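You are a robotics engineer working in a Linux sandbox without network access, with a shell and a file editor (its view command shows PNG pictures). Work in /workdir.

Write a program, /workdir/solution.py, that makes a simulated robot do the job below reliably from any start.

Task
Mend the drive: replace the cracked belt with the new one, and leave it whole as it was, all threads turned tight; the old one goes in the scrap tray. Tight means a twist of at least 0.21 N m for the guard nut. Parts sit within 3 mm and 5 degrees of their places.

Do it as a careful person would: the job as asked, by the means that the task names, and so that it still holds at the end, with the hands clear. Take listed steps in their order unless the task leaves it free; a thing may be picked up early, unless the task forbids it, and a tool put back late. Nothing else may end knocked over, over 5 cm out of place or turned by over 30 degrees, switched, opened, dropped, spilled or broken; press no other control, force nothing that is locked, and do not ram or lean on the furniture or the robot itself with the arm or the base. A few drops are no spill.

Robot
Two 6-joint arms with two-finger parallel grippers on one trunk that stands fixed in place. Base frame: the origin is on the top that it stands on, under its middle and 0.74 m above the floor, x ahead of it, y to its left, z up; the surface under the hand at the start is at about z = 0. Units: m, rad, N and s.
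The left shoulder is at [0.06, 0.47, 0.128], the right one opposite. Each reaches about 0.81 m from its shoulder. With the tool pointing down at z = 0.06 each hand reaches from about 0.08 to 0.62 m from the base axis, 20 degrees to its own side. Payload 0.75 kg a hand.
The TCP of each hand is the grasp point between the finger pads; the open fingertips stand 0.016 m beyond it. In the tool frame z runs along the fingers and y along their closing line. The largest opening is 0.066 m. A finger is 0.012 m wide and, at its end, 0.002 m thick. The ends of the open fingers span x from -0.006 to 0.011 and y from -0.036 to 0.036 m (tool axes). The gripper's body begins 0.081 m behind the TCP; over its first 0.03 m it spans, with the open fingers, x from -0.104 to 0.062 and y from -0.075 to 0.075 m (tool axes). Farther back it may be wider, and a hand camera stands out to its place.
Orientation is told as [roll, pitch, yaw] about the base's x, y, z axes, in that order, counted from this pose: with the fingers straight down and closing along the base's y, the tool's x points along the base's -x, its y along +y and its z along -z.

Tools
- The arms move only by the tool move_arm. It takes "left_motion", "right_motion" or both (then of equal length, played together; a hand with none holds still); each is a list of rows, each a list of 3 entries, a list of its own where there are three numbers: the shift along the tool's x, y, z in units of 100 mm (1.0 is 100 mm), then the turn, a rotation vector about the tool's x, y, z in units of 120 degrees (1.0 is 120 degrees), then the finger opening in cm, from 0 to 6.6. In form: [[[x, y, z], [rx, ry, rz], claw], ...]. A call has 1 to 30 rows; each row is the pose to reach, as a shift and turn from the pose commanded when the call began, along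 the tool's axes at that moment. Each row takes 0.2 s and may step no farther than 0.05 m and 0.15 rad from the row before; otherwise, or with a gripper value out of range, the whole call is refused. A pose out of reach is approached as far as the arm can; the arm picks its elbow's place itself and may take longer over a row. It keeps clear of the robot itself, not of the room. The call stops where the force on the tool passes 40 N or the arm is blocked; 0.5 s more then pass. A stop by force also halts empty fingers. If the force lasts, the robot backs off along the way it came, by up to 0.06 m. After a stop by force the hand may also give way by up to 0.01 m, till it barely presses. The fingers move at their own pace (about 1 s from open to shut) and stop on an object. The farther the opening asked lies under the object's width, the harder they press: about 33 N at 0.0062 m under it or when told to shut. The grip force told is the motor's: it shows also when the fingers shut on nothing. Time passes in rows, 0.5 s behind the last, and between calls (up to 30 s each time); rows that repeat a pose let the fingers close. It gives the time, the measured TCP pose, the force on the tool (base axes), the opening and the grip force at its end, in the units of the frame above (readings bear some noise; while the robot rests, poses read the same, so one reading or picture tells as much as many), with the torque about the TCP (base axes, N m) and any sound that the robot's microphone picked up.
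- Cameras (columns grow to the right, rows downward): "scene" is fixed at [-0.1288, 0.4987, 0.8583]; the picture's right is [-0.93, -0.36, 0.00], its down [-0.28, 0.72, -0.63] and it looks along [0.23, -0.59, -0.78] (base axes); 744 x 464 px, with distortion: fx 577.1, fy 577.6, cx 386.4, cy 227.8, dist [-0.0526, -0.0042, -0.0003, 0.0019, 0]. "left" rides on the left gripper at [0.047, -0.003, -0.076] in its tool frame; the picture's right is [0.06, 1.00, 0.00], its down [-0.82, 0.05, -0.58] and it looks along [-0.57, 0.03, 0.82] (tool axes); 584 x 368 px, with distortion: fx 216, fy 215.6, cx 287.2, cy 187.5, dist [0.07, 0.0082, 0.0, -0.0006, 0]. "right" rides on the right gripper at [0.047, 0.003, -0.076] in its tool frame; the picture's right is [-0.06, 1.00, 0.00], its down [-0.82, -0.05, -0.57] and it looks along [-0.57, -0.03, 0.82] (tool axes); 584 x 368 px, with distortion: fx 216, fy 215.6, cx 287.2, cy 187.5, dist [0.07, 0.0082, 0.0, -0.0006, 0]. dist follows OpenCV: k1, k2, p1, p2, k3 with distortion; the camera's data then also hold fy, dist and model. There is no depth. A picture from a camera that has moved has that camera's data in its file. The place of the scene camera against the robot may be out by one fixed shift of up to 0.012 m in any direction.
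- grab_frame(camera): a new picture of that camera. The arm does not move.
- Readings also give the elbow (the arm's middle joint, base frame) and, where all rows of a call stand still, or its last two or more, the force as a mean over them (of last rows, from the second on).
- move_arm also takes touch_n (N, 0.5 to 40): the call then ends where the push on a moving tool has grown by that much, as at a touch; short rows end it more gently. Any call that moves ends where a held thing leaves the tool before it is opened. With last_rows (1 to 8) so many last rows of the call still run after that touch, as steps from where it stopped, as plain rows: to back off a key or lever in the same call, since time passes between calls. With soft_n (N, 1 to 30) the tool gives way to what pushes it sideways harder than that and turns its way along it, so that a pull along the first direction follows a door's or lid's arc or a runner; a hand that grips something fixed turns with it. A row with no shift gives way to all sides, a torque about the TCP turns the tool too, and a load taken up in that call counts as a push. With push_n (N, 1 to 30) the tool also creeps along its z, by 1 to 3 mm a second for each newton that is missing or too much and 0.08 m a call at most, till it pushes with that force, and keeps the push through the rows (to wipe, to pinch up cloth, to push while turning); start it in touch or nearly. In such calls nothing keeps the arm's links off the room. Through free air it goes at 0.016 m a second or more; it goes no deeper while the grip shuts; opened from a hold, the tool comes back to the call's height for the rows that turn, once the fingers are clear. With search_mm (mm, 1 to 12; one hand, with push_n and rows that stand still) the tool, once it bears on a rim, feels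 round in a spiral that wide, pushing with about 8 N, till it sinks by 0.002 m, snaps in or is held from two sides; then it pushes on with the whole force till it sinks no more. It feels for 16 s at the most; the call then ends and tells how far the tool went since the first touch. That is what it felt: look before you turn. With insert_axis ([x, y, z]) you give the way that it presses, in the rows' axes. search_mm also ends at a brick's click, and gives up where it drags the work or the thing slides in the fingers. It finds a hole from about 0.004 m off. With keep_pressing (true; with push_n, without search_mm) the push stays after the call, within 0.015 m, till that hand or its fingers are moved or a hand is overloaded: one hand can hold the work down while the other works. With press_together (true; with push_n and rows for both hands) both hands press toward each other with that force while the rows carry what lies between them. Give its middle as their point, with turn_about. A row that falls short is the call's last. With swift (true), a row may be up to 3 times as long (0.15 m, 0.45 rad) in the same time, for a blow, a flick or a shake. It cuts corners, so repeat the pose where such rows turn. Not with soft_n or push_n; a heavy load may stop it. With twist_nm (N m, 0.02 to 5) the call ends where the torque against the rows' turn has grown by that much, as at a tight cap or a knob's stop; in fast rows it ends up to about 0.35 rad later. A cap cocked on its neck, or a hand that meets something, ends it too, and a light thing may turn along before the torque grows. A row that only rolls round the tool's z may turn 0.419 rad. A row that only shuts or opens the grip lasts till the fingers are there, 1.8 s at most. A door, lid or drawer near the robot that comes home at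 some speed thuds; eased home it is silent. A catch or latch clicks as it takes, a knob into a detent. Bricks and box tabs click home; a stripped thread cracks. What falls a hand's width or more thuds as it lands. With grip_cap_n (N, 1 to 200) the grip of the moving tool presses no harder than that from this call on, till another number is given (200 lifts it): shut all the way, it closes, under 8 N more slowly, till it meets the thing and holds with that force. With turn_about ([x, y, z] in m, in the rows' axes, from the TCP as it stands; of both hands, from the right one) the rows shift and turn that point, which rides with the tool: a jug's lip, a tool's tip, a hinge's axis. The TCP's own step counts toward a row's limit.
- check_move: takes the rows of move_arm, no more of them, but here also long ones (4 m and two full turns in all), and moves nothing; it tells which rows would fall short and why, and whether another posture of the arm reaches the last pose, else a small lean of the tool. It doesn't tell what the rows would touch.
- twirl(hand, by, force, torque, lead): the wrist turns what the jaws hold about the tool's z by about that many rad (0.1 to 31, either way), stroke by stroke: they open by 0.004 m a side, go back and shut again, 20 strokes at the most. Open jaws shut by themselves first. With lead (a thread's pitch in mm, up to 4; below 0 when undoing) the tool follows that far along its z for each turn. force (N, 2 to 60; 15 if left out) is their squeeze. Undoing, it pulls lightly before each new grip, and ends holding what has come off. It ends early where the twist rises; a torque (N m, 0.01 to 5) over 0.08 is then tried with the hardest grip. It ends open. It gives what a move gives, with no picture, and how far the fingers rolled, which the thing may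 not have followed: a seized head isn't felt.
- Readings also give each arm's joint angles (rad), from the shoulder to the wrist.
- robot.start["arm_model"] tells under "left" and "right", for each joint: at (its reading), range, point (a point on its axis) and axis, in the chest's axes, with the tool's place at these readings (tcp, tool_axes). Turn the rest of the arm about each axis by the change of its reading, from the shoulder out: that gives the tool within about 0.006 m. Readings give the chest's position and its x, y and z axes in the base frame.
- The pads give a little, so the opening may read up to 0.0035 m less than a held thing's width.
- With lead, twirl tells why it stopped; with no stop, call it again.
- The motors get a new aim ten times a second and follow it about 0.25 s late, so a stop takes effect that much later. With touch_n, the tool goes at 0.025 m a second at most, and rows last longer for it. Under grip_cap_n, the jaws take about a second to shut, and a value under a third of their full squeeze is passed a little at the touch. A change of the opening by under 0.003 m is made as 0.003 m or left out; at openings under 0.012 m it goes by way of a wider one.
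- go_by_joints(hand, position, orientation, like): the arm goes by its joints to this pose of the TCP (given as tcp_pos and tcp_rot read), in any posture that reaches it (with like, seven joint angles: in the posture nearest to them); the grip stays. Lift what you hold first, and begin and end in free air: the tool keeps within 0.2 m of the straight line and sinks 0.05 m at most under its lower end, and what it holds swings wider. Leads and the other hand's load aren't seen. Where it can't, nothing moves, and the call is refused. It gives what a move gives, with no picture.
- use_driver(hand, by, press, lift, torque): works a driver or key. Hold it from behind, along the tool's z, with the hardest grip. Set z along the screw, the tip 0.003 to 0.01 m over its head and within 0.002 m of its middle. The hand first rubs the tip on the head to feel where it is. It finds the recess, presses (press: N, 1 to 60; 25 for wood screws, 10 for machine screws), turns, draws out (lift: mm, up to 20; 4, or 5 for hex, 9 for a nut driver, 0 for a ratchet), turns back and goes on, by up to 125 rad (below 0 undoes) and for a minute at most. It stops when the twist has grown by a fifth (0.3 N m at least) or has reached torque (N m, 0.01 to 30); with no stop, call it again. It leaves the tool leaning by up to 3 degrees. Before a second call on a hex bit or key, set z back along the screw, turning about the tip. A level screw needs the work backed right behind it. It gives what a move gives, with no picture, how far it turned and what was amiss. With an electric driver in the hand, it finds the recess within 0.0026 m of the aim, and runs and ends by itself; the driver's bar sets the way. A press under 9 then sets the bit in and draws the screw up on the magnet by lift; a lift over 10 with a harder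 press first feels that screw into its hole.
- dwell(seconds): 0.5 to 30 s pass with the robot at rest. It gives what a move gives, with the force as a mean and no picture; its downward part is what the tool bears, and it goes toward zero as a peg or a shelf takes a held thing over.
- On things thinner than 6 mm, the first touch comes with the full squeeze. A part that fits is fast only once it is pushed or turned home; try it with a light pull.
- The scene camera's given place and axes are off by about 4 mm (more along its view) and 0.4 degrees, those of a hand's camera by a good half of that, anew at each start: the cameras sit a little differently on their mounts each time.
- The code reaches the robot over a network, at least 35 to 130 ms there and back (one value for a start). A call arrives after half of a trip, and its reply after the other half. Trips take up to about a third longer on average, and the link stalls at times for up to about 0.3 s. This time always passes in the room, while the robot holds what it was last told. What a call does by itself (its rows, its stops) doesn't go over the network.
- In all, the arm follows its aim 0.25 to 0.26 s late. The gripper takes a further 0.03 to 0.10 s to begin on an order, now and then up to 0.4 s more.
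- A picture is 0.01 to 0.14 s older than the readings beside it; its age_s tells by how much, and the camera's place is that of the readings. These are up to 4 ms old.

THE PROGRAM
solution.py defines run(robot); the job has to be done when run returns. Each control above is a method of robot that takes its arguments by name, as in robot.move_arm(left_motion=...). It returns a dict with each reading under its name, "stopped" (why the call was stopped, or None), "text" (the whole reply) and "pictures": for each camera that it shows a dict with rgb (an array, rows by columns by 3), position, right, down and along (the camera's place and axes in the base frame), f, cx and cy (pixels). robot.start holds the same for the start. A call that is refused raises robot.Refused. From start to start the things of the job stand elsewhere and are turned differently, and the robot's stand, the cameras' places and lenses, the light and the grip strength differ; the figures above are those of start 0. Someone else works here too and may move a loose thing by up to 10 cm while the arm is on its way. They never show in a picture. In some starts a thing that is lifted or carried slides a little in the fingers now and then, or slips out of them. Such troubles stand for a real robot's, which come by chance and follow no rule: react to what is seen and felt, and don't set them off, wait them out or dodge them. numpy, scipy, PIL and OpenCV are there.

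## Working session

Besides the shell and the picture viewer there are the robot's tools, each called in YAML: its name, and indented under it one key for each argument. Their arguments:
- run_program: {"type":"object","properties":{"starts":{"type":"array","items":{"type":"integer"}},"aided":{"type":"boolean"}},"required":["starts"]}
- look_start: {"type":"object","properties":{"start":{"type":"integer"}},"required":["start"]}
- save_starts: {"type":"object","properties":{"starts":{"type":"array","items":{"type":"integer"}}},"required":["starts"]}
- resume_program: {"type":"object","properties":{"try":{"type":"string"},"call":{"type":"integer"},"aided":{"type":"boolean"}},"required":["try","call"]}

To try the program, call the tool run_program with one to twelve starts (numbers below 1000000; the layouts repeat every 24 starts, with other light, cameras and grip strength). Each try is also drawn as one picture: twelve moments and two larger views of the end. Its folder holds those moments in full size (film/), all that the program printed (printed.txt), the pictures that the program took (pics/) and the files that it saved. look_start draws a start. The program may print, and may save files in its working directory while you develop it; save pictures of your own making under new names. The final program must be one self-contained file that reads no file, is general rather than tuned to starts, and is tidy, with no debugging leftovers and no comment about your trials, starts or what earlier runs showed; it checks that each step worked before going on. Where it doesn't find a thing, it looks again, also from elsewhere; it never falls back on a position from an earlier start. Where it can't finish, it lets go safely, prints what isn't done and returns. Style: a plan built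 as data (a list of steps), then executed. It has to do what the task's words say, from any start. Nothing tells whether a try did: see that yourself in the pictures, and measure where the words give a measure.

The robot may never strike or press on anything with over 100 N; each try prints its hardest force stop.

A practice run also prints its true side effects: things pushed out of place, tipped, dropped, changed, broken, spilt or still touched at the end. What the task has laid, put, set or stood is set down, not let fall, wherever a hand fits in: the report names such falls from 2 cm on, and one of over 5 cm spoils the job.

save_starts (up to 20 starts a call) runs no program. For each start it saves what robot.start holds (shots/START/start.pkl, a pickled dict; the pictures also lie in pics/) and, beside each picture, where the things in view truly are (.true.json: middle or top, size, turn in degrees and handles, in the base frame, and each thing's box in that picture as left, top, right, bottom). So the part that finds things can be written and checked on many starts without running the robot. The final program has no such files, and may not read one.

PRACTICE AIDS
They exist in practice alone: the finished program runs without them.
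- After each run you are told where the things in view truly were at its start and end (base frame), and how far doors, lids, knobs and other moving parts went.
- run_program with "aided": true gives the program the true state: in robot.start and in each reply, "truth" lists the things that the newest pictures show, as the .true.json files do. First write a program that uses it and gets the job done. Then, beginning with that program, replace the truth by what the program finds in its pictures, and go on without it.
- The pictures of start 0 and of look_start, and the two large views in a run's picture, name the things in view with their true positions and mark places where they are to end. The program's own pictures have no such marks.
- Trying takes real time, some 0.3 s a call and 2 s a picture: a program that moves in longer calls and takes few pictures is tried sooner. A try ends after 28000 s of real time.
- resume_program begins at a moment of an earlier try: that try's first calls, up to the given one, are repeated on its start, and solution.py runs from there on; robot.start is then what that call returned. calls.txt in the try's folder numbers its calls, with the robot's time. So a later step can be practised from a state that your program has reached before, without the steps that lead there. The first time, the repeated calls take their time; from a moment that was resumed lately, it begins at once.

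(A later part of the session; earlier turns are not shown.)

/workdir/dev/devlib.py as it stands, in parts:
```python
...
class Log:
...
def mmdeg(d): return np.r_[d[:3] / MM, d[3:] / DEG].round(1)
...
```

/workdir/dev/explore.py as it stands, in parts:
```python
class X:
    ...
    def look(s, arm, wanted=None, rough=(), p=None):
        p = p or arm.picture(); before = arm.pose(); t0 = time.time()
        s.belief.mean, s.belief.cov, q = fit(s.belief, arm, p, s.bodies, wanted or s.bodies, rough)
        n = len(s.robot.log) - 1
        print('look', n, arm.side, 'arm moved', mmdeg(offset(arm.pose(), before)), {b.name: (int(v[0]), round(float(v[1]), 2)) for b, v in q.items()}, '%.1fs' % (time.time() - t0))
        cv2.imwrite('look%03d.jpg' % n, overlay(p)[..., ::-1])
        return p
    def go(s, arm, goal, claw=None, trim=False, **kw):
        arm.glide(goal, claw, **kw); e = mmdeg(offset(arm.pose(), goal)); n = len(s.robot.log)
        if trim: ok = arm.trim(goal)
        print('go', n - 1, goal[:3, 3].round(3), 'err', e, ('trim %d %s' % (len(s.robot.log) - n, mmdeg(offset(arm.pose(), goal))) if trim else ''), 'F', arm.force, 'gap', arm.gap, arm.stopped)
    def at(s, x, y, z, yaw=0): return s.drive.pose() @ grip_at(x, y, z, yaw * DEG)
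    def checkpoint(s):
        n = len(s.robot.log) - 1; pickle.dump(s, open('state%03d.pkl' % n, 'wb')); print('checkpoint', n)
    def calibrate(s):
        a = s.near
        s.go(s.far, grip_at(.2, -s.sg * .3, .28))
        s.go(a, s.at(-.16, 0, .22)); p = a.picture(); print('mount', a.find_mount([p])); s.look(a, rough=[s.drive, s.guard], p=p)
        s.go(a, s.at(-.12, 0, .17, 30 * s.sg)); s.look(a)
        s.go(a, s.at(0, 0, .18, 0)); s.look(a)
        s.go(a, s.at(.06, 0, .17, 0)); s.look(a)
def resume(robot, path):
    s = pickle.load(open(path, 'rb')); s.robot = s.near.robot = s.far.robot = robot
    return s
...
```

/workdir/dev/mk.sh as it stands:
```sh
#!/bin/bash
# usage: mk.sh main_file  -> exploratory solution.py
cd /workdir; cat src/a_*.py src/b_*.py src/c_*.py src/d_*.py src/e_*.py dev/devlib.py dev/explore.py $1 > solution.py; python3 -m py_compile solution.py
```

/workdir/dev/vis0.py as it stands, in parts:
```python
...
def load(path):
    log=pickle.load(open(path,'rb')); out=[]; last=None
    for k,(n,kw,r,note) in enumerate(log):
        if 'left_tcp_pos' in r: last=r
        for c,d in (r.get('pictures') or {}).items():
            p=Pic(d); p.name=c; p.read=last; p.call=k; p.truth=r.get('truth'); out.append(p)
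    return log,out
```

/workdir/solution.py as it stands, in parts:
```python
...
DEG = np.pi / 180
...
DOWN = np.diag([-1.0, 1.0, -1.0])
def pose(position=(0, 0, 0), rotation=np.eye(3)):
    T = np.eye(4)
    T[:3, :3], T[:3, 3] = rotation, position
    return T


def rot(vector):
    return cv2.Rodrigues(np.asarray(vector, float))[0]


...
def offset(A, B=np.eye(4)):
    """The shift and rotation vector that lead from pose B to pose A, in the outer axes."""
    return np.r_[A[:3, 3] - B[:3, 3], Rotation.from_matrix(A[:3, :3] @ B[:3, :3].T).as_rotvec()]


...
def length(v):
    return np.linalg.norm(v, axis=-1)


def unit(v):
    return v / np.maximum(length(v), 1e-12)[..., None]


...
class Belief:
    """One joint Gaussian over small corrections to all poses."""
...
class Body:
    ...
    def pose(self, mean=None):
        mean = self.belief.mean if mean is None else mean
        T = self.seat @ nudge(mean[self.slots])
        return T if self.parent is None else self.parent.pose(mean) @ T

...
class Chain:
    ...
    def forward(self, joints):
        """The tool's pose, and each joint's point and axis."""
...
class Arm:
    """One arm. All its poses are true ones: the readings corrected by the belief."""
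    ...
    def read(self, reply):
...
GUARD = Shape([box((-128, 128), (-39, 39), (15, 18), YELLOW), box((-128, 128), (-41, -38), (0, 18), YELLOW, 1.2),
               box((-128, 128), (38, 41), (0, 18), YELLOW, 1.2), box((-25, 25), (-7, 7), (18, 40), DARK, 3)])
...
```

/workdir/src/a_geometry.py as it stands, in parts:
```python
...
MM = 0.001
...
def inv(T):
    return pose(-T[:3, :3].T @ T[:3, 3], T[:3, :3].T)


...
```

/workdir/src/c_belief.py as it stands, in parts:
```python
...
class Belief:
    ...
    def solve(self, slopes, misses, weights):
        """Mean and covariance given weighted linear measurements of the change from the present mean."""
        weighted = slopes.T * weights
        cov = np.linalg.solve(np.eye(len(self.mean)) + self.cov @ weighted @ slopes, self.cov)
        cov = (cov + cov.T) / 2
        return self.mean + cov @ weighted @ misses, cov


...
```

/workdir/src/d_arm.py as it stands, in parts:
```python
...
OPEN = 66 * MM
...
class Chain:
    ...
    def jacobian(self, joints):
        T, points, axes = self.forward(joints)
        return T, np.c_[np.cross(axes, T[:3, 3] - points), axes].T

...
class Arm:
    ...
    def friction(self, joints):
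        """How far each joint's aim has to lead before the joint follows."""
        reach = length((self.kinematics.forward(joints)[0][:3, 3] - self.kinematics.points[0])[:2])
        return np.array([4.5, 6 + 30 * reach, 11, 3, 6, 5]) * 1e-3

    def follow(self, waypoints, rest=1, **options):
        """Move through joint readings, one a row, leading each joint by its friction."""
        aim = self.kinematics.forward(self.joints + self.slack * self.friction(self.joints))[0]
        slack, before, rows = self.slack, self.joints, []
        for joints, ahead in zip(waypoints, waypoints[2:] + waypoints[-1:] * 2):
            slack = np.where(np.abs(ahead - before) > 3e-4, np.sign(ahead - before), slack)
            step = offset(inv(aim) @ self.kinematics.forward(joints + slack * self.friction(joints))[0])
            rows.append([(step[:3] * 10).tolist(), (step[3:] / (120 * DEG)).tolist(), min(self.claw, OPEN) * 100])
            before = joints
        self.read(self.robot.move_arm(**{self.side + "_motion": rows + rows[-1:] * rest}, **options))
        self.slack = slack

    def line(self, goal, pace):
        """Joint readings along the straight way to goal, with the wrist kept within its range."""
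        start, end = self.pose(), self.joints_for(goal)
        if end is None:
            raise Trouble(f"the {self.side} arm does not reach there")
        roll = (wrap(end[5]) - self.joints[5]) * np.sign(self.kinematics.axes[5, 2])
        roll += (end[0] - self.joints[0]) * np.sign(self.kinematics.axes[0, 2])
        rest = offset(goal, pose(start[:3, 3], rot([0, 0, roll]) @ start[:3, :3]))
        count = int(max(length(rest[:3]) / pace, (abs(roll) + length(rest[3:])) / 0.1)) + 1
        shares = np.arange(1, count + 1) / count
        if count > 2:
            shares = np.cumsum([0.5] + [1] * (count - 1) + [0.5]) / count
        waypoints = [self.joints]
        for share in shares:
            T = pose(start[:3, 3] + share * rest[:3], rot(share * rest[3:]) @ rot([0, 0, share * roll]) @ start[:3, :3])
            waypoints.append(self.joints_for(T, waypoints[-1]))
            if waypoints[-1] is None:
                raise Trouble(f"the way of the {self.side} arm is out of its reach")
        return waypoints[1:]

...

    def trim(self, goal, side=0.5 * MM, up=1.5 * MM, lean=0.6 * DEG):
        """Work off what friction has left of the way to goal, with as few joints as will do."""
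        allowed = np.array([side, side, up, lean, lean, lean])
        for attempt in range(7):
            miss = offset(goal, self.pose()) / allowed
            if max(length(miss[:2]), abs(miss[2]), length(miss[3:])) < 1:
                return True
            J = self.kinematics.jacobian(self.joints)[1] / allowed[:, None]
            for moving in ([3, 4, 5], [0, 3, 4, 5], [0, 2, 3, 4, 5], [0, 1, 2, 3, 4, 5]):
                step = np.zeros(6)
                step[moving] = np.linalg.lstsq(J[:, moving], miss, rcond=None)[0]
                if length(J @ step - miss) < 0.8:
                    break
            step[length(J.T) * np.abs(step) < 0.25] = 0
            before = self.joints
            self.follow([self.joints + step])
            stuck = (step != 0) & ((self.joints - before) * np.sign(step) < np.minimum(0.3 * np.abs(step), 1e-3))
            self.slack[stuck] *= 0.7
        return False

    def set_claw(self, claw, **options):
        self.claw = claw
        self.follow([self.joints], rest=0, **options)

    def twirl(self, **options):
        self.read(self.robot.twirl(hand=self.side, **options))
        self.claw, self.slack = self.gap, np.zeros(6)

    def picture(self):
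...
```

```bash
cd /workdir; cat > dev/an2.py <<'E'
import sys,pickle
exec(open('/workdir/solution.py').read())
log=pickle.load(open(sys.argv[1]+'/log.pkl','rb')); side=sys.argv[2]; st=log[0][2]
class R: start=st
a=Arm(R,Belief(),side); K=a.kinematics
C=pose(st[side+'_tcp_pos'],DOWN); C0=C
for i,(n,kw,r) in enumerate(log[1:],1):
    if 'clock' not in r: continue
    big=False
    if side+'_motion' in kw:
        w=kw[side+'_motion'][-1]; C=C@pose(np.array(w[0])/10,rot(np.array(w[1])*120*DEG)); big=length(np.array(w[0]))>.3
    a.read(r); T=K.forward(a.joints)[0]
    if big: C0=C; print()
    rad=unit(np.r_[(C0[:3,3]-K.points[0])[:2],0]); A=np.array([rad,np.cross([0,0,1],rad),[0,0,1]])
    f=lambda v:' '.join('%6.1f'%(x*1000) for x in np.r_[A@v[:3],A@v[3:]])
    print('%3d'%i,n[:4],'cmd',f(offset(C,C0)),'| is',f(offset(T,C0)),'| err',f(offset(T,C)),'F',(A@a.force).round(0))
E
python3 dev/an2.py runs/007_start0 left
```

```text
  1 move cmd    0.0    0.0    0.0    0.0    0.0    0.0 | is   -0.9    0.4    0.7    4.1   23.0    3.7 | err   -0.9    0.4    0.7    4.1   23.0    3.7 F [ 5. -0.  1.]
  2 dwel cmd    0.0    0.0    0.0    0.0    0.0    0.0 | is   -1.0    0.4    0.6    4.1   23.0    1.7 | err   -1.0    0.4    0.6    4.1   23.0    1.7 F [5. 1. 1.]
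  3 dwel cmd    0.0    0.0    0.0    0.0    0.0    0.0 | is   -1.1    0.3    0.4    6.0   22.5    1.7 | err   -1.1    0.3    0.4    6.0   22.5    1.7 F [4. 1. 1.]
  4 dwel cmd    0.0    0.0    0.0    0.0    0.0    0.0 | is   -1.4    0.4    0.2    6.0   22.5    1.7 | err   -1.4    0.4    0.2    6.0   22.5    1.7 F [ 4. -0.  2.]
  5 move cmd    0.0    0.0    0.0    0.0    0.0    0.0 | is   -1.4    0.4    0.2    5.6   20.6    1.7 | err   -1.4    0.4    0.2    5.6   20.6    1.7 F [4. 0. 1.]
  6 move cmd    0.0    0.0    0.0    0.0    0.0    0.0 | is   -1.5    0.4    0.2    5.6   20.6    1.7 | err   -1.5    0.4    0.2    5.6   20.6    1.7 F [ 3. -1.  1.]
  7 move cmd   -0.0   -3.2    0.0    0.3   -0.0  -12.0 | is   -1.4   -1.4    0.4    1.8   21.5  -10.3 | err   -1.4    1.8    0.4    1.7   21.5    1.7 F [ 4. -0.  1.]
  8 move cmd   -0.0   -3.2    0.0    0.3   -0.0  -12.0 | is   -1.5   -1.4    0.3    1.8   21.5  -10.3 | err   -1.5    1.7    0.3    1.7   21.5    1.7 F [ 3. -0.  2.]
  9 move cmd   -0.0   -4.2    0.0    0.4   -0.1  -16.0 | is   -1.4   -3.6    0.2    3.1   22.2  -17.3 | err   -1.4    0.6    0.2    2.9   22.3   -1.3 F [3. 0. 0.]
 10 move cmd   -0.1   -5.3    0.0    0.5   -0.1  -20.0 | is   -1.2   -4.4    0.2    1.2   18.6  -15.3 | err   -1.1    0.9    0.2    0.9   18.6    4.7 F [4. 1. 1.]
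 11 move cmd   -0.0   -4.2    0.0    0.4   -0.1  -16.0 | is   -0.9   -5.0    0.1    5.1   17.6  -17.3 | err   -0.9   -0.8    0.1    4.8   17.6   -1.3 F [3. 0. 2.]
 12 move cmd   -0.0   -3.2    0.0    0.3   -0.0  -12.0 | is   -1.0   -3.9    0.1    5.1   17.6  -15.3 | err   -1.0   -0.8    0.1    4.9   17.6   -3.3 F [ 2. -0.  2.]
 13 move cmd   -0.0   -2.1    0.0    0.2   -0.0   -8.0 | is   -0.4   -3.3   -0.0    7.4   15.0  -10.2 | err   -0.4   -1.2   -0.0    7.3   15.0   -2.2 F [ 3. -0.  1.]
 14 move cmd   -0.0   -1.1    0.0    0.1   -0.0   -4.0 | is   -0.7   -2.1   -0.2    8.4   14.8   -7.2 | err   -0.7   -1.1   -0.2    8.3   14.8   -3.2 F [ 2. -1.  1.]
 15 move cmd   -0.0    0.0    0.0   -0.0    0.0   -0.0 | is   -0.4   -0.3   -0.3    5.7   12.3    0.8 | err   -0.4   -0.3   -0.3    5.7   12.3    0.8 F [ 4. -0.  1.]
 16 move cmd   -0.0    0.0    0.0   -0.0    0.0   -0.0 | is   -0.3   -0.1   -0.4    3.8   12.8    1.7 | err   -0.3   -0.1   -0.4    3.8   12.8    1.7 F [ 4. -0.  2.]
 17 move cmd   -0.0   -1.1    0.0    0.1   -0.0   -4.0 | is   -0.5   -1.0   -0.4    5.7   12.3   -1.2 | err   -0.5    0.1   -0.4    5.6   12.3    2.8 F [ 2.  0. -1.]
 18 move cmd   -0.0   -2.1    0.0    0.2   -0.0   -8.0 | is   -0.6   -1.0   -0.4    5.7   12.3   -3.2 | err   -0.6    1.1   -0.4    5.6   12.3    4.8 F [ 2. -1. -1.]
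 19 move cmd   -0.0   -3.2    0.0    0.3   -0.0  -12.0 | is   -0.6   -2.3   -0.4    6.2   14.3   -7.2 | err   -0.6    0.9   -0.4    6.0   14.3    4.8 F [3. 0. 1.]
 20 move cmd   -0.0   -4.2    0.0    0.4   -0.1  -16.0 | is   -0.8   -3.5   -0.5    6.0   13.3  -12.2 | err   -0.7    0.7   -0.5    5.8   13.3    3.8 F [ 2.  0. -2.]
 21 dwel cmd   -0.0   -4.2    0.0    0.4   -0.1  -16.0 | is   -1.0   -3.5   -0.6    6.0   13.3  -12.2 | err   -0.9    0.7   -0.6    5.8   13.3    3.8 F [2. 0. 0.]
 22 move cmd   -2.4   -4.1   -0.0    0.6   11.9  -16.0 | is   -3.1   -3.6   -0.5    6.2   22.5  -12.3 | err   -0.6    0.6   -0.5    5.7   10.5    3.7 F [ 1.  0. -1.]
 23 move cmd   -2.4   -4.1   -0.0    0.6   11.9  -16.0 | is   -3.2   -3.6   -0.4    6.7   24.4  -14.3 | err   -0.7    0.5   -0.4    6.2   12.4    1.7 F [ 2.  1. -1.]
 24 move cmd   -3.2   -4.1   -0.0    0.6   15.9  -16.0 | is   -3.4   -3.6   -0.4    6.7   24.4  -14.3 | err   -0.1    0.5   -0.4    6.2    8.4    1.6 F [ 3.  1. -0.]
 25 move cmd   -4.0   -4.1   -0.0    0.7   19.9  -15.9 | is   -4.3   -3.7   -0.4    5.9   29.8  -13.3 | err   -0.3    0.4   -0.4    5.3    9.8    2.6 F [3. 1. 0.]
 26 move cmd   -3.2   -4.1   -0.0    0.6   15.9  -16.0 | is   -4.6   -4.6   -0.3    3.0   30.5  -14.3 | err   -1.4   -0.5   -0.3    2.5   14.5    1.7 F [ 2.  0. -0.]
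 27 move cmd   -2.4   -4.1   -0.0    0.6   11.9  -16.0 | is   -4.3   -4.3   -0.6    5.5   27.8  -13.3 | err   -1.9   -0.1   -0.6    5.0   15.8    2.7 F [2. 1. 0.]
 28 move cmd   -1.6   -4.2   -0.0    0.5    7.9  -16.0 | is   -4.2   -4.6   -0.5    5.5   27.8  -13.3 | err   -2.6   -0.5   -0.5    5.1   19.8    2.7 F [-1.  0. -1.]
 29 move cmd   -0.8   -4.2    0.0    0.4    3.9  -16.0 | is   -3.9   -4.3   -0.4    1.8   25.6  -13.3 | err   -3.1   -0.1   -0.4    1.6   21.7    2.7 F [-0. -1. -2.]
 30 move cmd   -0.0   -4.2    0.0    0.4   -0.1  -16.0 | is   -2.4   -4.2   -0.1    7.5   19.1  -15.2 | err   -2.3   -0.0   -0.1    7.3   19.1    0.7 F [1. 1. 0.]
 31 move cmd   -0.0   -4.2    0.0    0.4   -0.1  -16.0 | is   -2.4   -4.2   -0.0    7.0   17.2  -15.2 | err   -2.3   -0.0   -0.0    6.8   17.2    0.8 F [1. 0. 0.]
 32 move cmd   -0.8   -4.2    0.0    0.4    3.9  -16.0 | is   -2.3   -4.3    0.1    7.0   17.1  -15.2 | err   -1.5   -0.2    0.1    6.7   13.2    0.7 F [ 3. -0.  1.]
 33 move cmd   -1.6   -4.2   -0.0    0.5    7.9  -16.0 | is   -2.4   -4.3    0.1    3.1   18.1  -15.3 | err   -0.8   -0.1    0.1    2.7   10.1    0.7 F [ 2.  1. -1.]
 34 move cmd   -2.4   -4.1   -0.0    0.6   11.9  -16.0 | is   -2.5   -4.3    0.1    5.0   17.6  -15.3 | err   -0.1   -0.1    0.1    4.5    5.7    0.7 F [2. 1. 0.]
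 35 move cmd   -3.2   -4.1   -0.0    0.6   15.9  -16.0 | is   -4.1   -4.4    0.1    5.2   26.8  -15.3 | err   -0.8   -0.3    0.1    4.7   10.9    0.6 F [-1.  1. -2.]
 36 dwel cmd   -3.2   -4.1   -0.0    0.6   15.9  -16.0 | is   -4.0   -4.4    0.4    5.2   26.8  -15.3 | err   -0.7   -0.2    0.4    4.7   10.9    0.6 F [ 1. -0. -0.]
 37 move cmd   -9.5   -4.0   -7.0    1.0   39.9  -16.0 | is   -8.0   -3.7   -3.9    5.7   41.2  -15.3 | err    1.5    0.4    3.1    4.7    1.2    0.7 F [ 2. -0. -0.]
 38 move cmd   -9.5   -4.0   -7.0    1.0   39.9  -16.0 | is   -8.3   -3.5   -4.2    5.9   42.1  -15.3 | err    1.2    0.5    2.8    4.9    2.2    0.7 F [ 3. -1.  1.]
 39 move cmd  -11.6   -4.0   -9.3    1.1   47.9  -16.1 | is  -10.0   -3.4   -5.9    5.4   48.4  -15.2 | err    1.6    0.6    3.4    4.3    0.5    0.7 F [2. 0. 1.]
 40 move cmd  -13.7   -3.9  -11.6    1.2   55.9  -16.1 | is  -12.0   -3.5   -8.0    4.9   54.7  -15.2 | err    1.8    0.5    3.6    3.7   -1.2    0.8 F [3. 1. 2.]
 41 move cmd  -11.6   -4.0   -9.3    1.1   47.9  -16.1 | is  -12.5   -4.3   -8.1    5.6   57.6  -15.2 | err   -1.0   -0.3    1.2    4.6    9.7    0.8 F [ 3. -0. -0.]
 42 move cmd   -9.5   -4.0   -7.0    1.0   39.9  -16.0 | is  -12.6   -3.9   -8.1    7.6   57.2  -17.2 | err   -3.1    0.2   -1.1    6.7   17.2   -1.3 F [1. 0. 0.]
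 43 move cmd   -7.4   -4.1   -4.7    0.9   31.9  -16.0 | is  -10.8   -4.6   -6.3    6.1   51.3  -15.2 | err   -3.4   -0.5   -1.6    5.4   19.4    0.7 F [-1.  0. -3.]
 44 move cmd   -5.3   -4.1   -2.4    0.7   23.9  -16.0 | is   -9.6   -4.4   -5.1    3.0   47.0  -15.2 | err   -4.3   -0.3   -2.7    2.4   23.0    0.7 F [-2.  0. -2.]
 45 move cmd   -3.2   -4.1   -0.0    0.6   15.9  -16.0 | is   -6.9   -4.4   -2.1    2.6   36.8  -17.3 | err   -3.7   -0.3   -2.1    2.1   20.8   -1.3 F [-1. -0. -2.]
 46 move cmd   -3.2   -4.1   -0.0    0.6   15.9  -16.0 | is   -6.8   -4.1   -1.8    2.5   36.8  -15.3 | err   -3.5   -0.0   -1.8    2.1   20.8    0.7 F [-1.  0. -2.]
 47 move cmd   -5.3   -4.1   -2.4    0.7   23.9  -16.0 | is   -6.7   -3.9   -1.7    4.5   36.3  -15.3 | err   -1.4    0.1    0.7    3.8   12.3    0.7 F [ 1. -1. -1.]
 48 move cmd   -7.4   -4.1   -4.7    0.9   31.9  -16.0 | is   -7.3   -3.9   -2.4    3.7   37.5  -15.3 | err    0.0    0.1    2.3    2.9    5.6    0.7 F [ 3. -0.  0.]
 49 move cmd   -9.5   -4.0   -7.0    1.0   39.9  -16.0 | is   -9.2   -3.9   -4.3    4.5   44.5  -17.2 | err    0.3    0.1    2.7    3.5    4.6   -1.3 F [ 2. -1.  1.]
 50 move cmd  -11.6   -4.0   -9.3    1.1   47.9  -16.1 | is  -12.0   -3.9   -7.0    4.7   53.8  -17.2 | err   -0.5    0.1    2.3    3.6    5.8   -1.2 F [ 3. -1.  2.]
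 51 dwel cmd  -11.6   -4.0   -9.3    1.1   47.9  -16.1 | is  -12.4   -3.8   -7.3    5.1   55.7  -15.2 | err   -0.8    0.2    2.0    4.1    7.7    0.8 F [ 3. -0.  0.]

 52 move cmd    0.0    0.0    0.0    0.0    0.0    0.0 | is   -3.4    0.6    0.9    3.6    7.0    2.3 | err   -3.4    0.6    0.9    3.6    7.0    2.3 F [-8. -0. -3.]
 53 dwel cmd    0.0    0.0    0.0    0.0    0.0    0.0 | is   -3.2    0.6    0.9    3.6    7.0    2.3 | err   -3.2    0.6    0.9    3.6    7.0    2.3 F [-8.  1. -3.]
 54 dwel cmd    0.0    0.0    0.0    0.0    0.0    0.0 | is   -3.1    0.5    1.0    3.6    7.0    2.3 | err   -3.1    0.5    1.0    3.6    7.0    2.3 F [-6.  0. -2.]
 55 dwel cmd    0.0    0.0    0.0    0.0    0.0    0.0 | is   -2.5    0.3    1.3    3.6    7.0    2.3 | err   -2.5    0.3    1.3    3.6    7.0    2.3 F [-6.  0. -2.]
 56 move cmd    0.0    0.0    0.0    0.0    0.0    0.0 | is   -2.4    0.2    1.3    3.6    7.0    2.2 | err   -2.4    0.2    1.3    3.6    7.0    2.2 F [-5.  1. -1.]
 57 move cmd    0.0    0.0    0.0    0.0    0.0    0.0 | is   -2.4    0.2    1.3    3.6    7.0    2.2 | err   -2.4    0.2    1.3    3.6    7.0    2.2 F [-5. -0. -1.]
 58 move cmd   -0.0   -5.8    0.0    0.1   -0.0  -12.0 | is   -2.4   -6.6    1.1    4.7    6.9   -8.8 | err   -2.4   -0.7    1.1    4.6    6.9    3.2 F [2. 0. 2.]
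 59 move cmd   -0.0   -5.8    0.0    0.1   -0.0  -12.0 | is   -2.5   -6.8    0.9    6.6    6.6   -8.8 | err   -2.4   -0.9    0.9    6.6    6.6    3.2 F [2. 0. 1.]
 60 move cmd   -0.1   -7.8    0.0    0.1   -0.1  -16.0 | is   -2.4   -7.7    0.6    8.6    6.4  -11.8 | err   -2.3    0.1    0.6    8.6    6.4    4.2 F [-3.  1. -1.]
 61 move cmd   -0.1   -9.7    0.0    0.1   -0.1  -20.0 | is   -2.5   -9.7    0.8    8.7    6.3  -15.8 | err   -2.4    0.1    0.7    8.6    6.3    4.2 F [-4.  0. -2.]
 62 move cmd   -0.1   -7.8    0.0    0.1   -0.1  -16.0 | is   -2.5   -9.7    0.8    8.7    6.3  -15.8 | err   -2.4   -1.9    0.8    8.6    6.3    0.2 F [-5. -1. -2.]
 63 move cmd   -0.0   -5.8    0.0    0.1   -0.0  -12.0 | is   -2.2   -7.6    0.7    8.7    6.3  -15.8 | err   -2.1   -1.8    0.7    8.6    6.3   -3.8 F [-7. -0. -3.]
 64 move cmd   -0.0   -3.9    0.0    0.1   -0.0   -8.0 | is   -1.9   -4.6    1.5    4.9    8.8   -8.8 | err   -1.9   -0.7    1.5    4.9    8.9   -0.8 F [-8. -0. -2.]
 65 move cmd   -0.0   -1.9    0.0    0.0   -0.0   -4.0 | is   -1.9   -3.1    1.5    4.9    8.9   -6.8 | err   -1.9   -1.1    1.5    4.9    8.9   -2.8 F [-4. -0. -0.]
 66 move cmd    0.0    0.0    0.0    0.0    0.0   -0.0 | is   -1.9   -2.0    1.6    7.0    9.6   -2.8 | err   -1.9   -2.0    1.6    7.0    9.6   -2.8 F [-2.  0.  0.]
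 67 move cmd    0.0    0.0    0.0    0.0    0.0   -0.0 | is   -1.9   -1.9    1.5    7.0    9.6   -2.8 | err   -1.9   -1.9    1.5    7.0    9.6   -2.8 F [-3. -0. -0.]
 68 move cmd   -0.0   -1.9    0.0    0.0   -0.0   -4.0 | is   -1.2   -2.2    1.2    4.6    6.9   -2.8 | err   -1.2   -0.2    1.2    4.6    6.9    1.2 F [3. 0. 3.]
 69 move cmd   -0.0   -3.9    0.0    0.1   -0.0   -8.0 | is   -1.0   -2.2    0.8    4.4    4.9   -2.8 | err   -1.0    1.7    0.8    4.4    4.9    5.2 F [ 2. -0.  2.]
 70 move cmd   -0.0   -5.8    0.0    0.1   -0.0  -12.0 | is   -2.0   -5.2    0.8    5.3   11.8   -8.8 | err   -1.9    0.6    0.8    5.3   11.8    3.2 F [-8.  0. -2.]
 71 move cmd   -0.1   -7.8    0.0    0.1   -0.1  -16.0 | is   -2.1   -6.2    1.0    3.1   10.1  -11.7 | err   -2.0    1.6    1.0    3.0   10.1    4.3 F [-2. -0.  0.]
 72 dwel cmd   -0.1   -7.8    0.0    0.1   -0.1  -16.0 | is   -2.0   -6.4    0.7    3.1   10.1  -13.7 | err   -1.9    1.4    0.7    3.0   10.1    2.3 F [-2.  0.  1.]
 73 move cmd   -2.5   -7.8    0.1    0.2   11.9  -16.0 | is   -2.5   -7.1    0.7    3.6   14.0  -13.7 | err   -0.0    0.6    0.6    3.4    2.1    2.3 F [ 3. -0.  2.]
 74 move cmd   -2.5   -7.8    0.1    0.2   11.9  -16.0 | is   -2.7   -7.1    0.5    3.6   14.0  -13.7 | err   -0.2    0.6    0.4    3.4    2.1    2.3 F [ 3. -0.  1.]
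 75 move cmd   -3.3   -7.7    0.1    0.3   15.9  -16.1 | is   -2.9   -7.4   -0.0    3.8   16.0  -13.7 | err    0.3    0.3   -0.1    3.6    0.1    2.3 F [ 3. -0.  1.]
 76 move cmd   -4.1   -7.7    0.1    0.3   19.9  -16.1 | is   -6.2   -7.5   -0.0    4.0   33.1  -15.7 | err   -2.1    0.2   -0.2    3.8   13.2    0.4 F [-7.  0. -3.]
 77 move cmd   -3.3   -7.7    0.1    0.3   15.9  -16.1 | is   -5.5   -7.8   -0.0    6.3   27.8  -15.8 | err   -2.2   -0.0   -0.1    6.1   11.8    0.2 F [-0. -1.  0.]
 78 move cmd   -2.5   -7.8    0.1    0.2   11.9  -16.0 | is   -5.3   -7.8   -0.0    6.3   27.8  -15.8 | err   -2.8   -0.0   -0.1    6.2   15.8    0.2 F [-5.  1. -2.]
 79 move cmd   -1.7   -7.8    0.1    0.2    7.9  -16.0 | is   -3.5   -7.5   -0.4    5.2   18.9  -15.8 | err   -1.8    0.2   -0.5    5.1   10.9    0.2 F [4. 0. 2.]
 80 move cmd   -0.9   -7.8    0.0    0.1    3.9  -16.0 | is   -3.6   -7.5   -0.6    5.2   18.9  -15.8 | err   -2.7    0.3   -0.7    5.2   14.9    0.2 F [ 2. -1.  2.]
 81 move cmd   -0.1   -7.8    0.0    0.1   -0.1  -16.0 | is   -2.0   -7.5   -0.6    5.3   11.8  -15.8 | err   -2.0    0.3   -0.6    5.3   11.8    0.2 F [0. 0. 1.]
 82 move cmd   -0.1   -7.8    0.0    0.1   -0.1  -16.0 | is   -1.9   -7.4   -0.7    5.3   11.8  -15.8 | err   -1.9    0.4   -0.7    5.3   11.8    0.2 F [-0.  1.  1.]
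 83 move cmd   -0.9   -7.8    0.0    0.1    3.9  -16.0 | is   -1.9   -7.4   -0.8    5.3   11.8  -15.8 | err   -1.1    0.4   -0.9    5.2    7.8    0.2 F [ 1. -1.  1.]
 84 move cmd   -1.7   -7.8    0.1    0.2    7.9  -16.0 | is   -3.4   -7.3   -1.0    6.4   20.7  -15.8 | err   -1.8    0.4   -1.1    6.3   12.7    0.2 F [-8.  0. -2.]
 85 move cmd   -2.5   -7.8    0.1    0.2   11.9  -16.0 | is   -3.4   -7.3   -0.9    6.4   20.7  -15.8 | err   -1.0    0.4   -1.0    6.3    8.7    0.2 F [-5.  1. -2.]
 86 move cmd   -3.3   -7.7    0.1    0.3   15.9  -16.1 | is   -3.3   -7.4   -0.9    6.4   20.7  -15.8 | err   -0.1    0.3   -1.0    6.2    4.7    0.2 F [0. 0. 1.]
 87 dwel cmd   -3.3   -7.7    0.1    0.3   15.9  -16.1 | is   -3.5   -7.6   -1.2    6.4   20.7  -15.8 | err   -0.2    0.1   -1.3    6.2    4.7    0.2 F [1. 0. 1.]
 88 move cmd   -8.2   -7.7   -6.9    0.5   39.9  -16.1 | is   -7.6   -7.6   -5.7    6.0   42.0  -14.7 | err    0.6    0.1    1.2    5.6    2.0    1.3 F [3. 1. 2.]
 89 move cmd   -8.2   -7.7   -6.9    0.5   39.9  -16.1 | is   -7.9   -7.7   -6.2    6.0   42.0  -14.7 | err    0.3    0.0    0.7    5.6    2.0    1.3 F [ 3. -1.  2.]
 90 move cmd   -9.9   -7.7   -9.2    0.5   47.9  -16.2 | is   -9.6   -8.3   -7.2    6.2   51.0  -15.7 | err    0.3   -0.6    2.0    5.7    3.0    0.4 F [-2.  1.  0.]
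 91 move cmd  -11.6   -7.6  -11.5    0.6   55.9  -16.2 | is  -11.2   -8.3   -9.5    6.3   59.1  -17.6 | err    0.4   -0.6    2.0    5.6    3.1   -1.6 F [-2. -0.  1.]
 92 move cmd   -9.9   -7.7   -9.2    0.5   47.9  -16.2 | is  -11.6   -8.6   -9.6    4.5   61.3  -16.5 | err   -1.7   -1.0   -0.4    4.1   13.3   -0.5 F [-2.  0.  0.]
 93 move cmd   -8.2   -7.7   -6.9    0.5   39.9  -16.1 | is  -11.4   -8.5   -9.6    4.5   61.3  -15.5 | err   -3.2   -0.9   -2.7    4.2   21.3    0.5 F [-5. -0. -1.]
 94 move cmd   -6.5   -7.7   -4.6    0.4   31.9  -16.1 | is   -9.4   -8.5   -7.4    5.3   52.1  -15.6 | err   -2.9   -0.8   -2.9    5.1   20.1    0.4 F [-7. -0. -2.]
 95 move cmd   -4.9   -7.7   -2.2    0.3   23.9  -16.1 | is   -8.1   -8.7   -5.2    4.5   45.2  -15.6 | err   -3.2   -0.9   -3.0    4.3   21.2    0.4 F [-4. -0. -1.]
 96 move cmd   -3.3   -7.7    0.1    0.3   15.9  -16.1 | is   -7.4   -8.4   -4.2    4.0   41.2  -15.6 | err   -4.1   -0.7   -4.3    3.9   25.2    0.4 F [-6.  1. -4.]
 97 move cmd   -3.3   -7.7    0.1    0.3   15.9  -16.1 | is   -7.1   -8.5   -3.8    5.8   40.0  -15.7 | err   -3.8   -0.7   -3.9    5.8   24.0    0.3 F [-6. -0. -3.]
 98 move cmd   -4.9   -7.7   -2.2    0.3   23.9  -16.1 | is   -6.6   -8.2   -5.7    5.4   37.0  -15.7 | err   -1.7   -0.5   -3.5    5.2   13.0    0.3 F [ 1. -1.  1.]
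 99 move cmd   -6.5   -7.7   -4.6    0.4   31.9  -16.1 | is   -7.6   -8.2   -5.5    5.9   41.0  -15.7 | err   -1.0   -0.5   -1.0    5.6    9.0    0.3 F [ 2. -0.  1.]
100 move cmd   -8.2   -7.7   -6.9    0.5   39.9  -16.1 | is   -8.3   -7.9   -6.2    6.4   44.9  -15.7 | err   -0.1   -0.2    0.7    6.0    4.9    0.3 F [ 2. -0.  1.]
101 move cmd   -9.9   -7.7   -9.2    0.5   47.9  -16.2 | is   -9.4   -7.8   -8.2    7.3   51.9  -15.7 | err    0.5   -0.1    1.0    6.8    3.9    0.3 F [3. 1. 2.]
102 dwel cmd   -9.9   -7.7   -9.2    0.5   47.9  -16.2 | is  -10.2   -8.0   -9.0    7.8   55.8  -15.7 | err   -0.3   -0.3    0.2    7.3    7.8    0.3 F [4. 0. 2.]
```

```bash
cd /workdir; python3 - <<'E'
import re
p='src/d_arm.py'; s=open(p).read()
a=s.index('    def follow('); b=s.index('    def line(')
s=s[:a]+'''    def follow(self, waypoints, rest=1, lead=True, **options):
        """Move through joint readings, one a row, leading each joint by its friction."""
        aim = self.kinematics.forward(self.joints + self.slack * self.friction(self.joints))[0]
        slack, before, rows = self.slack, self.joints, []
        for joints, ahead in zip(waypoints, waypoints[2:] + waypoints[-1:] * 2):
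            if lead:
                slack = np.clip(slack + 2 * (ahead - before) / self.friction(joints), -1, 1)
            step = offset(inv(aim) @ self.kinematics.forward(joints + slack * self.friction(joints))[0])
            rows.append([(step[:3] * 10).tolist(), (step[3:] / (120 * DEG)).tolist(), min(self.claw, OPEN) * 100])
            before = joints
        self.read(self.robot.move_arm(**{self.side + "_motion": rows + rows[-1:] * rest}, **options))
        self.slack = slack

'''+s[b:]
a=s.index('    def trim('); b=s.index('    def set_claw(')
s=s[:a]+'''    def trim(self, goal, side=0.6 * MM, up=2 * MM, lean=0.9 * DEG):
        """Work off what friction has left of the way to goal."""
        for _ in range(10):
            miss = offset(goal, self.pose())
            if length(miss[:2]) < side and abs(miss[2]) < up and length(miss[3:]) < lean:
                return True
            before, friction = self.joints, self.friction(self.joints)
            step = np.linalg.solve(self.kinematics.jacobian(before)[1], miss * [1, 1, 0.7, 0.5, 0.5, 0.5])
            self.follow([before + step], lead=False)
            self.slack = np.clip(self.slack + (step - self.joints + before) / friction, -1, 1)
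        return False

'''+s[b:]
s=s.replace("np.array([4.5, 6 + 30 * reach, 11, 3, 6, 5])","np.array([3, 4 + 26 * reach, 9, 2, 5, 3])")
open(p,'w').write(s)
E
cat > dev/m3.py <<'E'
def main(robot):
    s = X(robot); a = s.near; t0=time.time()
    s.calibrate()
    s.go(a, s.at(-.112, 0, .155), claw=.045, trim=True); s.look(a)
    s.go(a, s.at(-.112, 0, .130), trim=True, pace=.01); s.look(a)
    s.go(a, s.at(-.112, 0, .130), trim=True, pace=.01)
    s.checkpoint()
    for k in range(5):
        before = a.pose(); print('real', time.time()-t0)
        a.twirl(by=-25, force=20, lead=-1.25)
        print('twirl', mmdeg(offset(a.pose(), before)), a.gap, a.joints.round(2), robot.log[-1][2]['clock']); a.picture()
        print([t for t in robot.truth if 'nut' in t['name']])
        if a.gap < .032: break
    print('real', time.time()-t0)
    s.checkpoint()
E
dev/mk.sh dev/m3.py
```

```text
(no output)
```

run_program:
  starts: [0]
  aided: true

```text
start 0: the program crashed; ended at 32 s after 26 calls; force stops 0; side effects: none; picture: runs/008_start0/film.png
truly, at the start (base frame, m): new belt middle [0.023, -0.132, 0.008], turned 31.0 degrees; belt guard middle [0.12, 0.1, 0.11], turned -90.0 degrees; guard nut middle [0.12, 0.212, 0.117], turned -90.0 degrees; guard nut middle [0.12, -0.012, 0.117], turned -90.0 degrees; scrap tray top [0.195, -0.22, 0.008], turned 90.0 degrees; leaflet middle [0.397, 0.025, 0.133], turned -89.0 degrees; scrap tray middle [0.195, -0.22, 0.023], turned -90.0 degrees
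truly, at the end (base frame, m): new belt middle [0.023, -0.132, 0.008], turned 31.0 degrees; belt guard middle [0.12, 0.1, 0.11], turned -90.0 degrees; guard nut middle [0.12, 0.212, 0.117], turned -90.0 degrees; guard nut middle [0.12, -0.012, 0.117], turned -90.0 degrees; scrap tray top [0.195, -0.22, 0.008], turned 90.0 degrees; scrap tray middle [0.195, -0.22, 0.023], turned -90.0 degrees; leaflet middle [0.397, 0.025, 0.133], turned -89.0 degrees
go 1 [ 0.2  -0.3   0.28] err [-1.9 -3.8 -1.1  0.1  0.3 -0. ]  F [2.  3.8 2.3] gap 0.0659 None
go 2 [0.12 0.26 0.22] err [-0.   1.5 -0.7  0.2 -0.3  0.1]  F [ 2.2 -3.4  2.7] gap 0.0659 None
mount 0.7638888888888888
look 3 left arm moved [2.7 2.5 1.2 0.7 0.2 1.7] {'drive': (218, 0.97), 'guard': (532, 1.0), 'nut0': (104, 1.0), 'nut1': (67, 1.0)} 0.5s
go 4 [0.12 0.22 0.17] err [ 0.4 -1.3 -1.1 -0.4 -0.2 -0.1]  F [ 0.7 -0.5  2.2] gap 0.0659 None
look 5 left arm moved [-1.1  0.1 -0.7 -0.1 -0.1  0.1] {'drive': (286, 0.98), 'guard': (582, 0.99), 'nut0': (160, 1.0), 'nut1': (56, 1.0)} 0.9s
go 6 [0.12 0.1  0.18] err [ 0.4 -0.4  0.1  0.4  0.   0.1]  F [-0.1  6.  -2.5] gap 0.0659 None
look 7 left arm moved [-0.3  0.1  1.3 -0.2 -0.1  0.1] {'drive': (0, 0.0), 'guard': (746, 0.96), 'nut0': (0, 0.0), 'nut1': (113, 1.0)} 0.8s
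go 8 [0.12 0.04 0.17] err [-0.1  2.3 -2.4  0.4 -0.1 -0.1]  F [-0.8  4.9 -1.1] gap 0.0659 None
look 9 left arm moved [-0.3 -0.2  0.3 -0.   0.1 -0. ] {'drive': (0, 0.0), 'guard': (634, 0.99), 'nut0': (0, 0.0), 'nut1': (130, 1.0)} 0.3s
go 10 [0.12  0.212 0.155] err [-1.5 -2.1  1.2 -0.2  0.1  0.2] trim 7 [ 0.   0.6  0.7 -0.2  0.1  0.1] F [-0.2  2.4 -2.3] gap 0.045 None
look 18 left arm moved [-0.   0.1 -0.6  0.1  0.  -0. ] {'drive': (308, 0.93), 'guard': (637, 1.0), 'nut0': (176, 1.0), 'nut1': (92, 0.97)} 1.0s
go 19 [0.12  0.212 0.13 ] err [-0.6 -0.6  1.9 -0.4 -0.1  0.2] trim 5 [-0.   0.1 -0.7  0.4  0.   0.2] F [-0.7  4.  -1.8] gap 0.045 None
look 25 left arm moved [ 0.2 -0.  -0.4 -0.   0.1 -0. ] {'drive': (350, 0.97), 'guard': (692, 1.0), 'nut0': (186, 0.97), 'nut1': (63, 0.88)} 0.5s
go 26 [0.12  0.212 0.13 ] err [ 0.4 -0.2 -0.5  0.2  0.   0. ] trim 0 [ 0.4 -0.2 -0.5  0.2  0.   0. ] F [ 1.1  0.1 -0.4] gap 0.045 None
Traceback (most recent call last):
  File "solution.py", line 697, in run
    try: main(r)
         ~~~~^^^
  File "solution.py", line 705, in main
    s.checkpoint()
    ~~~~~~~~~~~~^^
  File "solution.py", line 684, in checkpoint
    n = len(s.robot.log) - 1; pickle.dump(s, open('state%03d.pkl' % n, 'wb')); print('checkpoint', n)
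                              ~~~~~~~~~~~^^^^^^^^^^^^^^^^^^^^^^^^^^^^^^^^^^^^
_pickle.PicklingError: Can't pickle <class '<run_path>.X'>: import of module '<run_path>' failed
```

```bash
cd /workdir; python3 - <<'E'
p='dev/devlib.py'; s=open(p).read()
s+='''
def _make(name): return globals()[name].__new__(globals()[name])
class _P(pickle.Pickler):
    def persistent_id(s, o):
        if isinstance(o, Log): return 'ROBOT'
        if isinstance(o, (type, Shape)) or callable(o):
            for k, v in globals().items():
                if v is o and (isinstance(o, Shape) or getattr(o, '__module__', '') == __name__): return k
class _U(pickle.Unpickler):
    def persistent_load(s, k): return s.robot if k == 'ROBOT' else globals()[k]
def dump_state(o, path):
    with open(path, 'wb') as f: _P(f, 2).dump(o)
def load_state(path, robot=None):
    u = _U(open(path, 'rb')); u.robot = robot; return u.load()
'''
open(p,'w').write(s)
p='dev/explore.py'; s=open(p).read()
s=s.replace("n = len(s.robot.log) - 1; pickle.dump(s, open('state%03d.pkl' % n, 'wb')); print('checkpoint', n)","n = len(s.robot.log) - 1; dump_state(s, 'state%03d.pkl' % n); print('checkpoint', n)")
s=s.replace("s = pickle.load(open(path, 'rb')); s.robot = s.near.robot = s.far.robot = robot","s = load_state('/workdir/runs/' + path, robot)")
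open(p,'w').write(s)
E
dev/mk.sh dev/m3.py; python3 - <<'E'
import runpy,pickle
g=runpy.run_path('/workdir/solution.py')
log=pickle.load(open('/workdir/runs/008_start0/log.pkl','rb'))
class R: start=log[0][2]; Refused=Exception
g=g['run'].__globals__
exec(open('/workdir/solution.py').read())
r=Log(R); s=X(r); dump_state(s,'/tmp/a.pkl'); t=load_state('/tmp/a.pkl',r); print(t.near.pose(), t.guard.shape is GUARD, t.near.robot is r)
E
```

```text
[[-0.99997551  0.00006318 -0.00699843  0.31059989]
 [ 0.00000019  0.99995949  0.00900105  0.17060037]
 [ 0.00699871  0.00900082 -0.999935    0.28110039]
 [ 0.          0.          0.          1.        ]] True True
```

run_program:
  starts: [0]
  aided: true

```text
start 0: the program ran to its end; ended at 365 s after 27 calls; force stops 0; side effects: none; picture: runs/009_start0/film.png
truly, at the start (base frame, m): new belt middle [0.023, -0.132, 0.008], turned 31.0 degrees; belt guard middle [0.12, 0.1, 0.11], turned -90.0 degrees; guard nut middle [0.12, 0.212, 0.117], turned -90.0 degrees; guard nut middle [0.12, -0.012, 0.117], turned -90.0 degrees; scrap tray top [0.195, -0.22, 0.008], turned 90.0 degrees; leaflet middle [0.397, 0.025, 0.133], turned -89.0 degrees; scrap tray middle [0.195, -0.22, 0.023], turned -90.0 degrees
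truly, at the end (base frame, m): new belt middle [0.023, -0.132, 0.008], turned 31.0 degrees; belt guard middle [0.12, 0.1, 0.11], turned -90.0 degrees; guard nut middle [0.12, 0.212, 0.124], turned 49.0 degrees; guard nut middle [0.12, -0.012, 0.117], turned -90.0 degrees; scrap tray top [0.195, -0.22, 0.008], turned 90.0 degrees; scrap tray middle [0.195, -0.22, 0.023], turned -90.0 degrees; leaflet middle [0.397, 0.025, 0.133], turned -89.0 degrees
': (355, 0.94), 'guard': (693, 1.0), 'nut0': (186, 0.97), 'nut1': (63, 0.87)} 0.8s
go 17 [0.12  0.212 0.13 ] err [ 0.2 -0.5  1.6  0.   0.1  0. ] trim 0 [ 0.2 -0.5  1.6  0.   0.1  0. ] F [-2.   4.2 -1.4] gap 0.045 None
checkpoint 17
real 36.384663343429565
   [18 twirl] fingers rolled: -12.392 | strokes: 5
twirl [ -0.5   0.4  -0.9   0.1  -0.4 172. ] 0.0659 [ 1.35 -0.25  2.17  0.    1.21  2.76] 86.1
[{'name': 'guard nut', 'centre': [0.12, 0.212, 0.119], 'size': [0.03, 0.03, 0.018], 'yaw': -102.0, 'tilt': 0, 'foot_top_z': [0.11, 0.128]}, {'name': 'guard nut', 'centre': [0.12, -0.012, 0.117], 'size': [0.03, 0.03, 0.018], 'yaw': -90.0, 'tilt': 0, 'foot_top_z': [0.108, 0.126]}]
real 115.44970607757568
   [20 twirl] fingers rolled: -12.392 | strokes: 5
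twirl [  0.1  -0.2   2.8   0.1  -0.1 -11.1] 0.045 [ 1.36 -0.25  2.16 -0.    1.23  2.57] 148.8
[{'name': 'guard nut', 'centre': [0.12, 0.212, 0.122], 'size': [0.03, 0.03, 0.018], 'yaw': -114.0, 'tilt': 0, 'foot_top_z': [0.113, 0.131]}, {'name': 'guard nut', 'centre': [0.12, -0.012, 0.117], 'size': [0.03, 0.03, 0.018], 'yaw': -90.0, 'tilt': 0, 'foot_top_z': [0.108, 0.126]}]
real 184.03785920143127
   [22 twirl] fingers rolled: -15.708 | strokes: 6
twirl [-0.2 -1.2  4.   0.1 -0.  -1.6] 0.045 [ 1.36 -0.25  2.15 -0.    1.24  2.54] 226.6
[{'name': 'guard nut', 'centre': [0.12, 0.212, 0.124], 'size': [0.03, 0.03, 0.018], 'yaw': 62.0, 'tilt': 0, 'foot_top_z': [0.115, 0.133]}, {'name': 'guard nut', 'centre': [0.12, -0.012, 0.117], 'size': [0.03, 0.03, 0.018], 'yaw': -90.0, 'tilt': 0, 'foot_top_z': [0.108, 0.126]}]
real 267.386922121048
   [24 twirl] fingers rolled: -9.599 | strokes: 4
twirl [ 1.   2.7  2.4  0.3  0.4 22.2] 0.0659 [ 1.35 -0.26  2.14  0.01  1.26  2.91] 289.0
[{'name': 'guard nut', 'centre': [0.12, 0.212, 0.124], 'size': [0.03, 0.03, 0.018], 'yaw': -107.0, 'tilt': 0, 'foot_top_z': [0.115, 0.133]}, {'name': 'guard nut', 'centre': [0.12, -0.012, 0.117], 'size': [0.03, 0.03, 0.018], 'yaw': -90.0, 'tilt': 0, 'foot_top_z': [0.108, 0.126]}]
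real 330.3722665309906
   [26 twirl] fingers rolled: -15.359 | strokes: 6
twirl [  0.6  -1.6   4.8   0.1   0.1 -21.4] 0.0448 [ 1.35 -0.25  2.13  0.    1.28  2.54] 364.5
[{'name': 'guard nut', 'centre': [0.12, 0.212, 0.124], 'size': [0.03, 0.03, 0.018], 'yaw': 49.0, 'tilt': 0, 'foot_top_z': [0.115, 0.133]}, {'name': 'guard nut', 'centre': [0.12, -0.012, 0.117], 'size': [0.03, 0.03, 0.018], 'yaw': -90.0, 'tilt': 0, 'foot_top_z': [0.108, 0.126]}]
real 400.0001449584961
checkpoint 27
```

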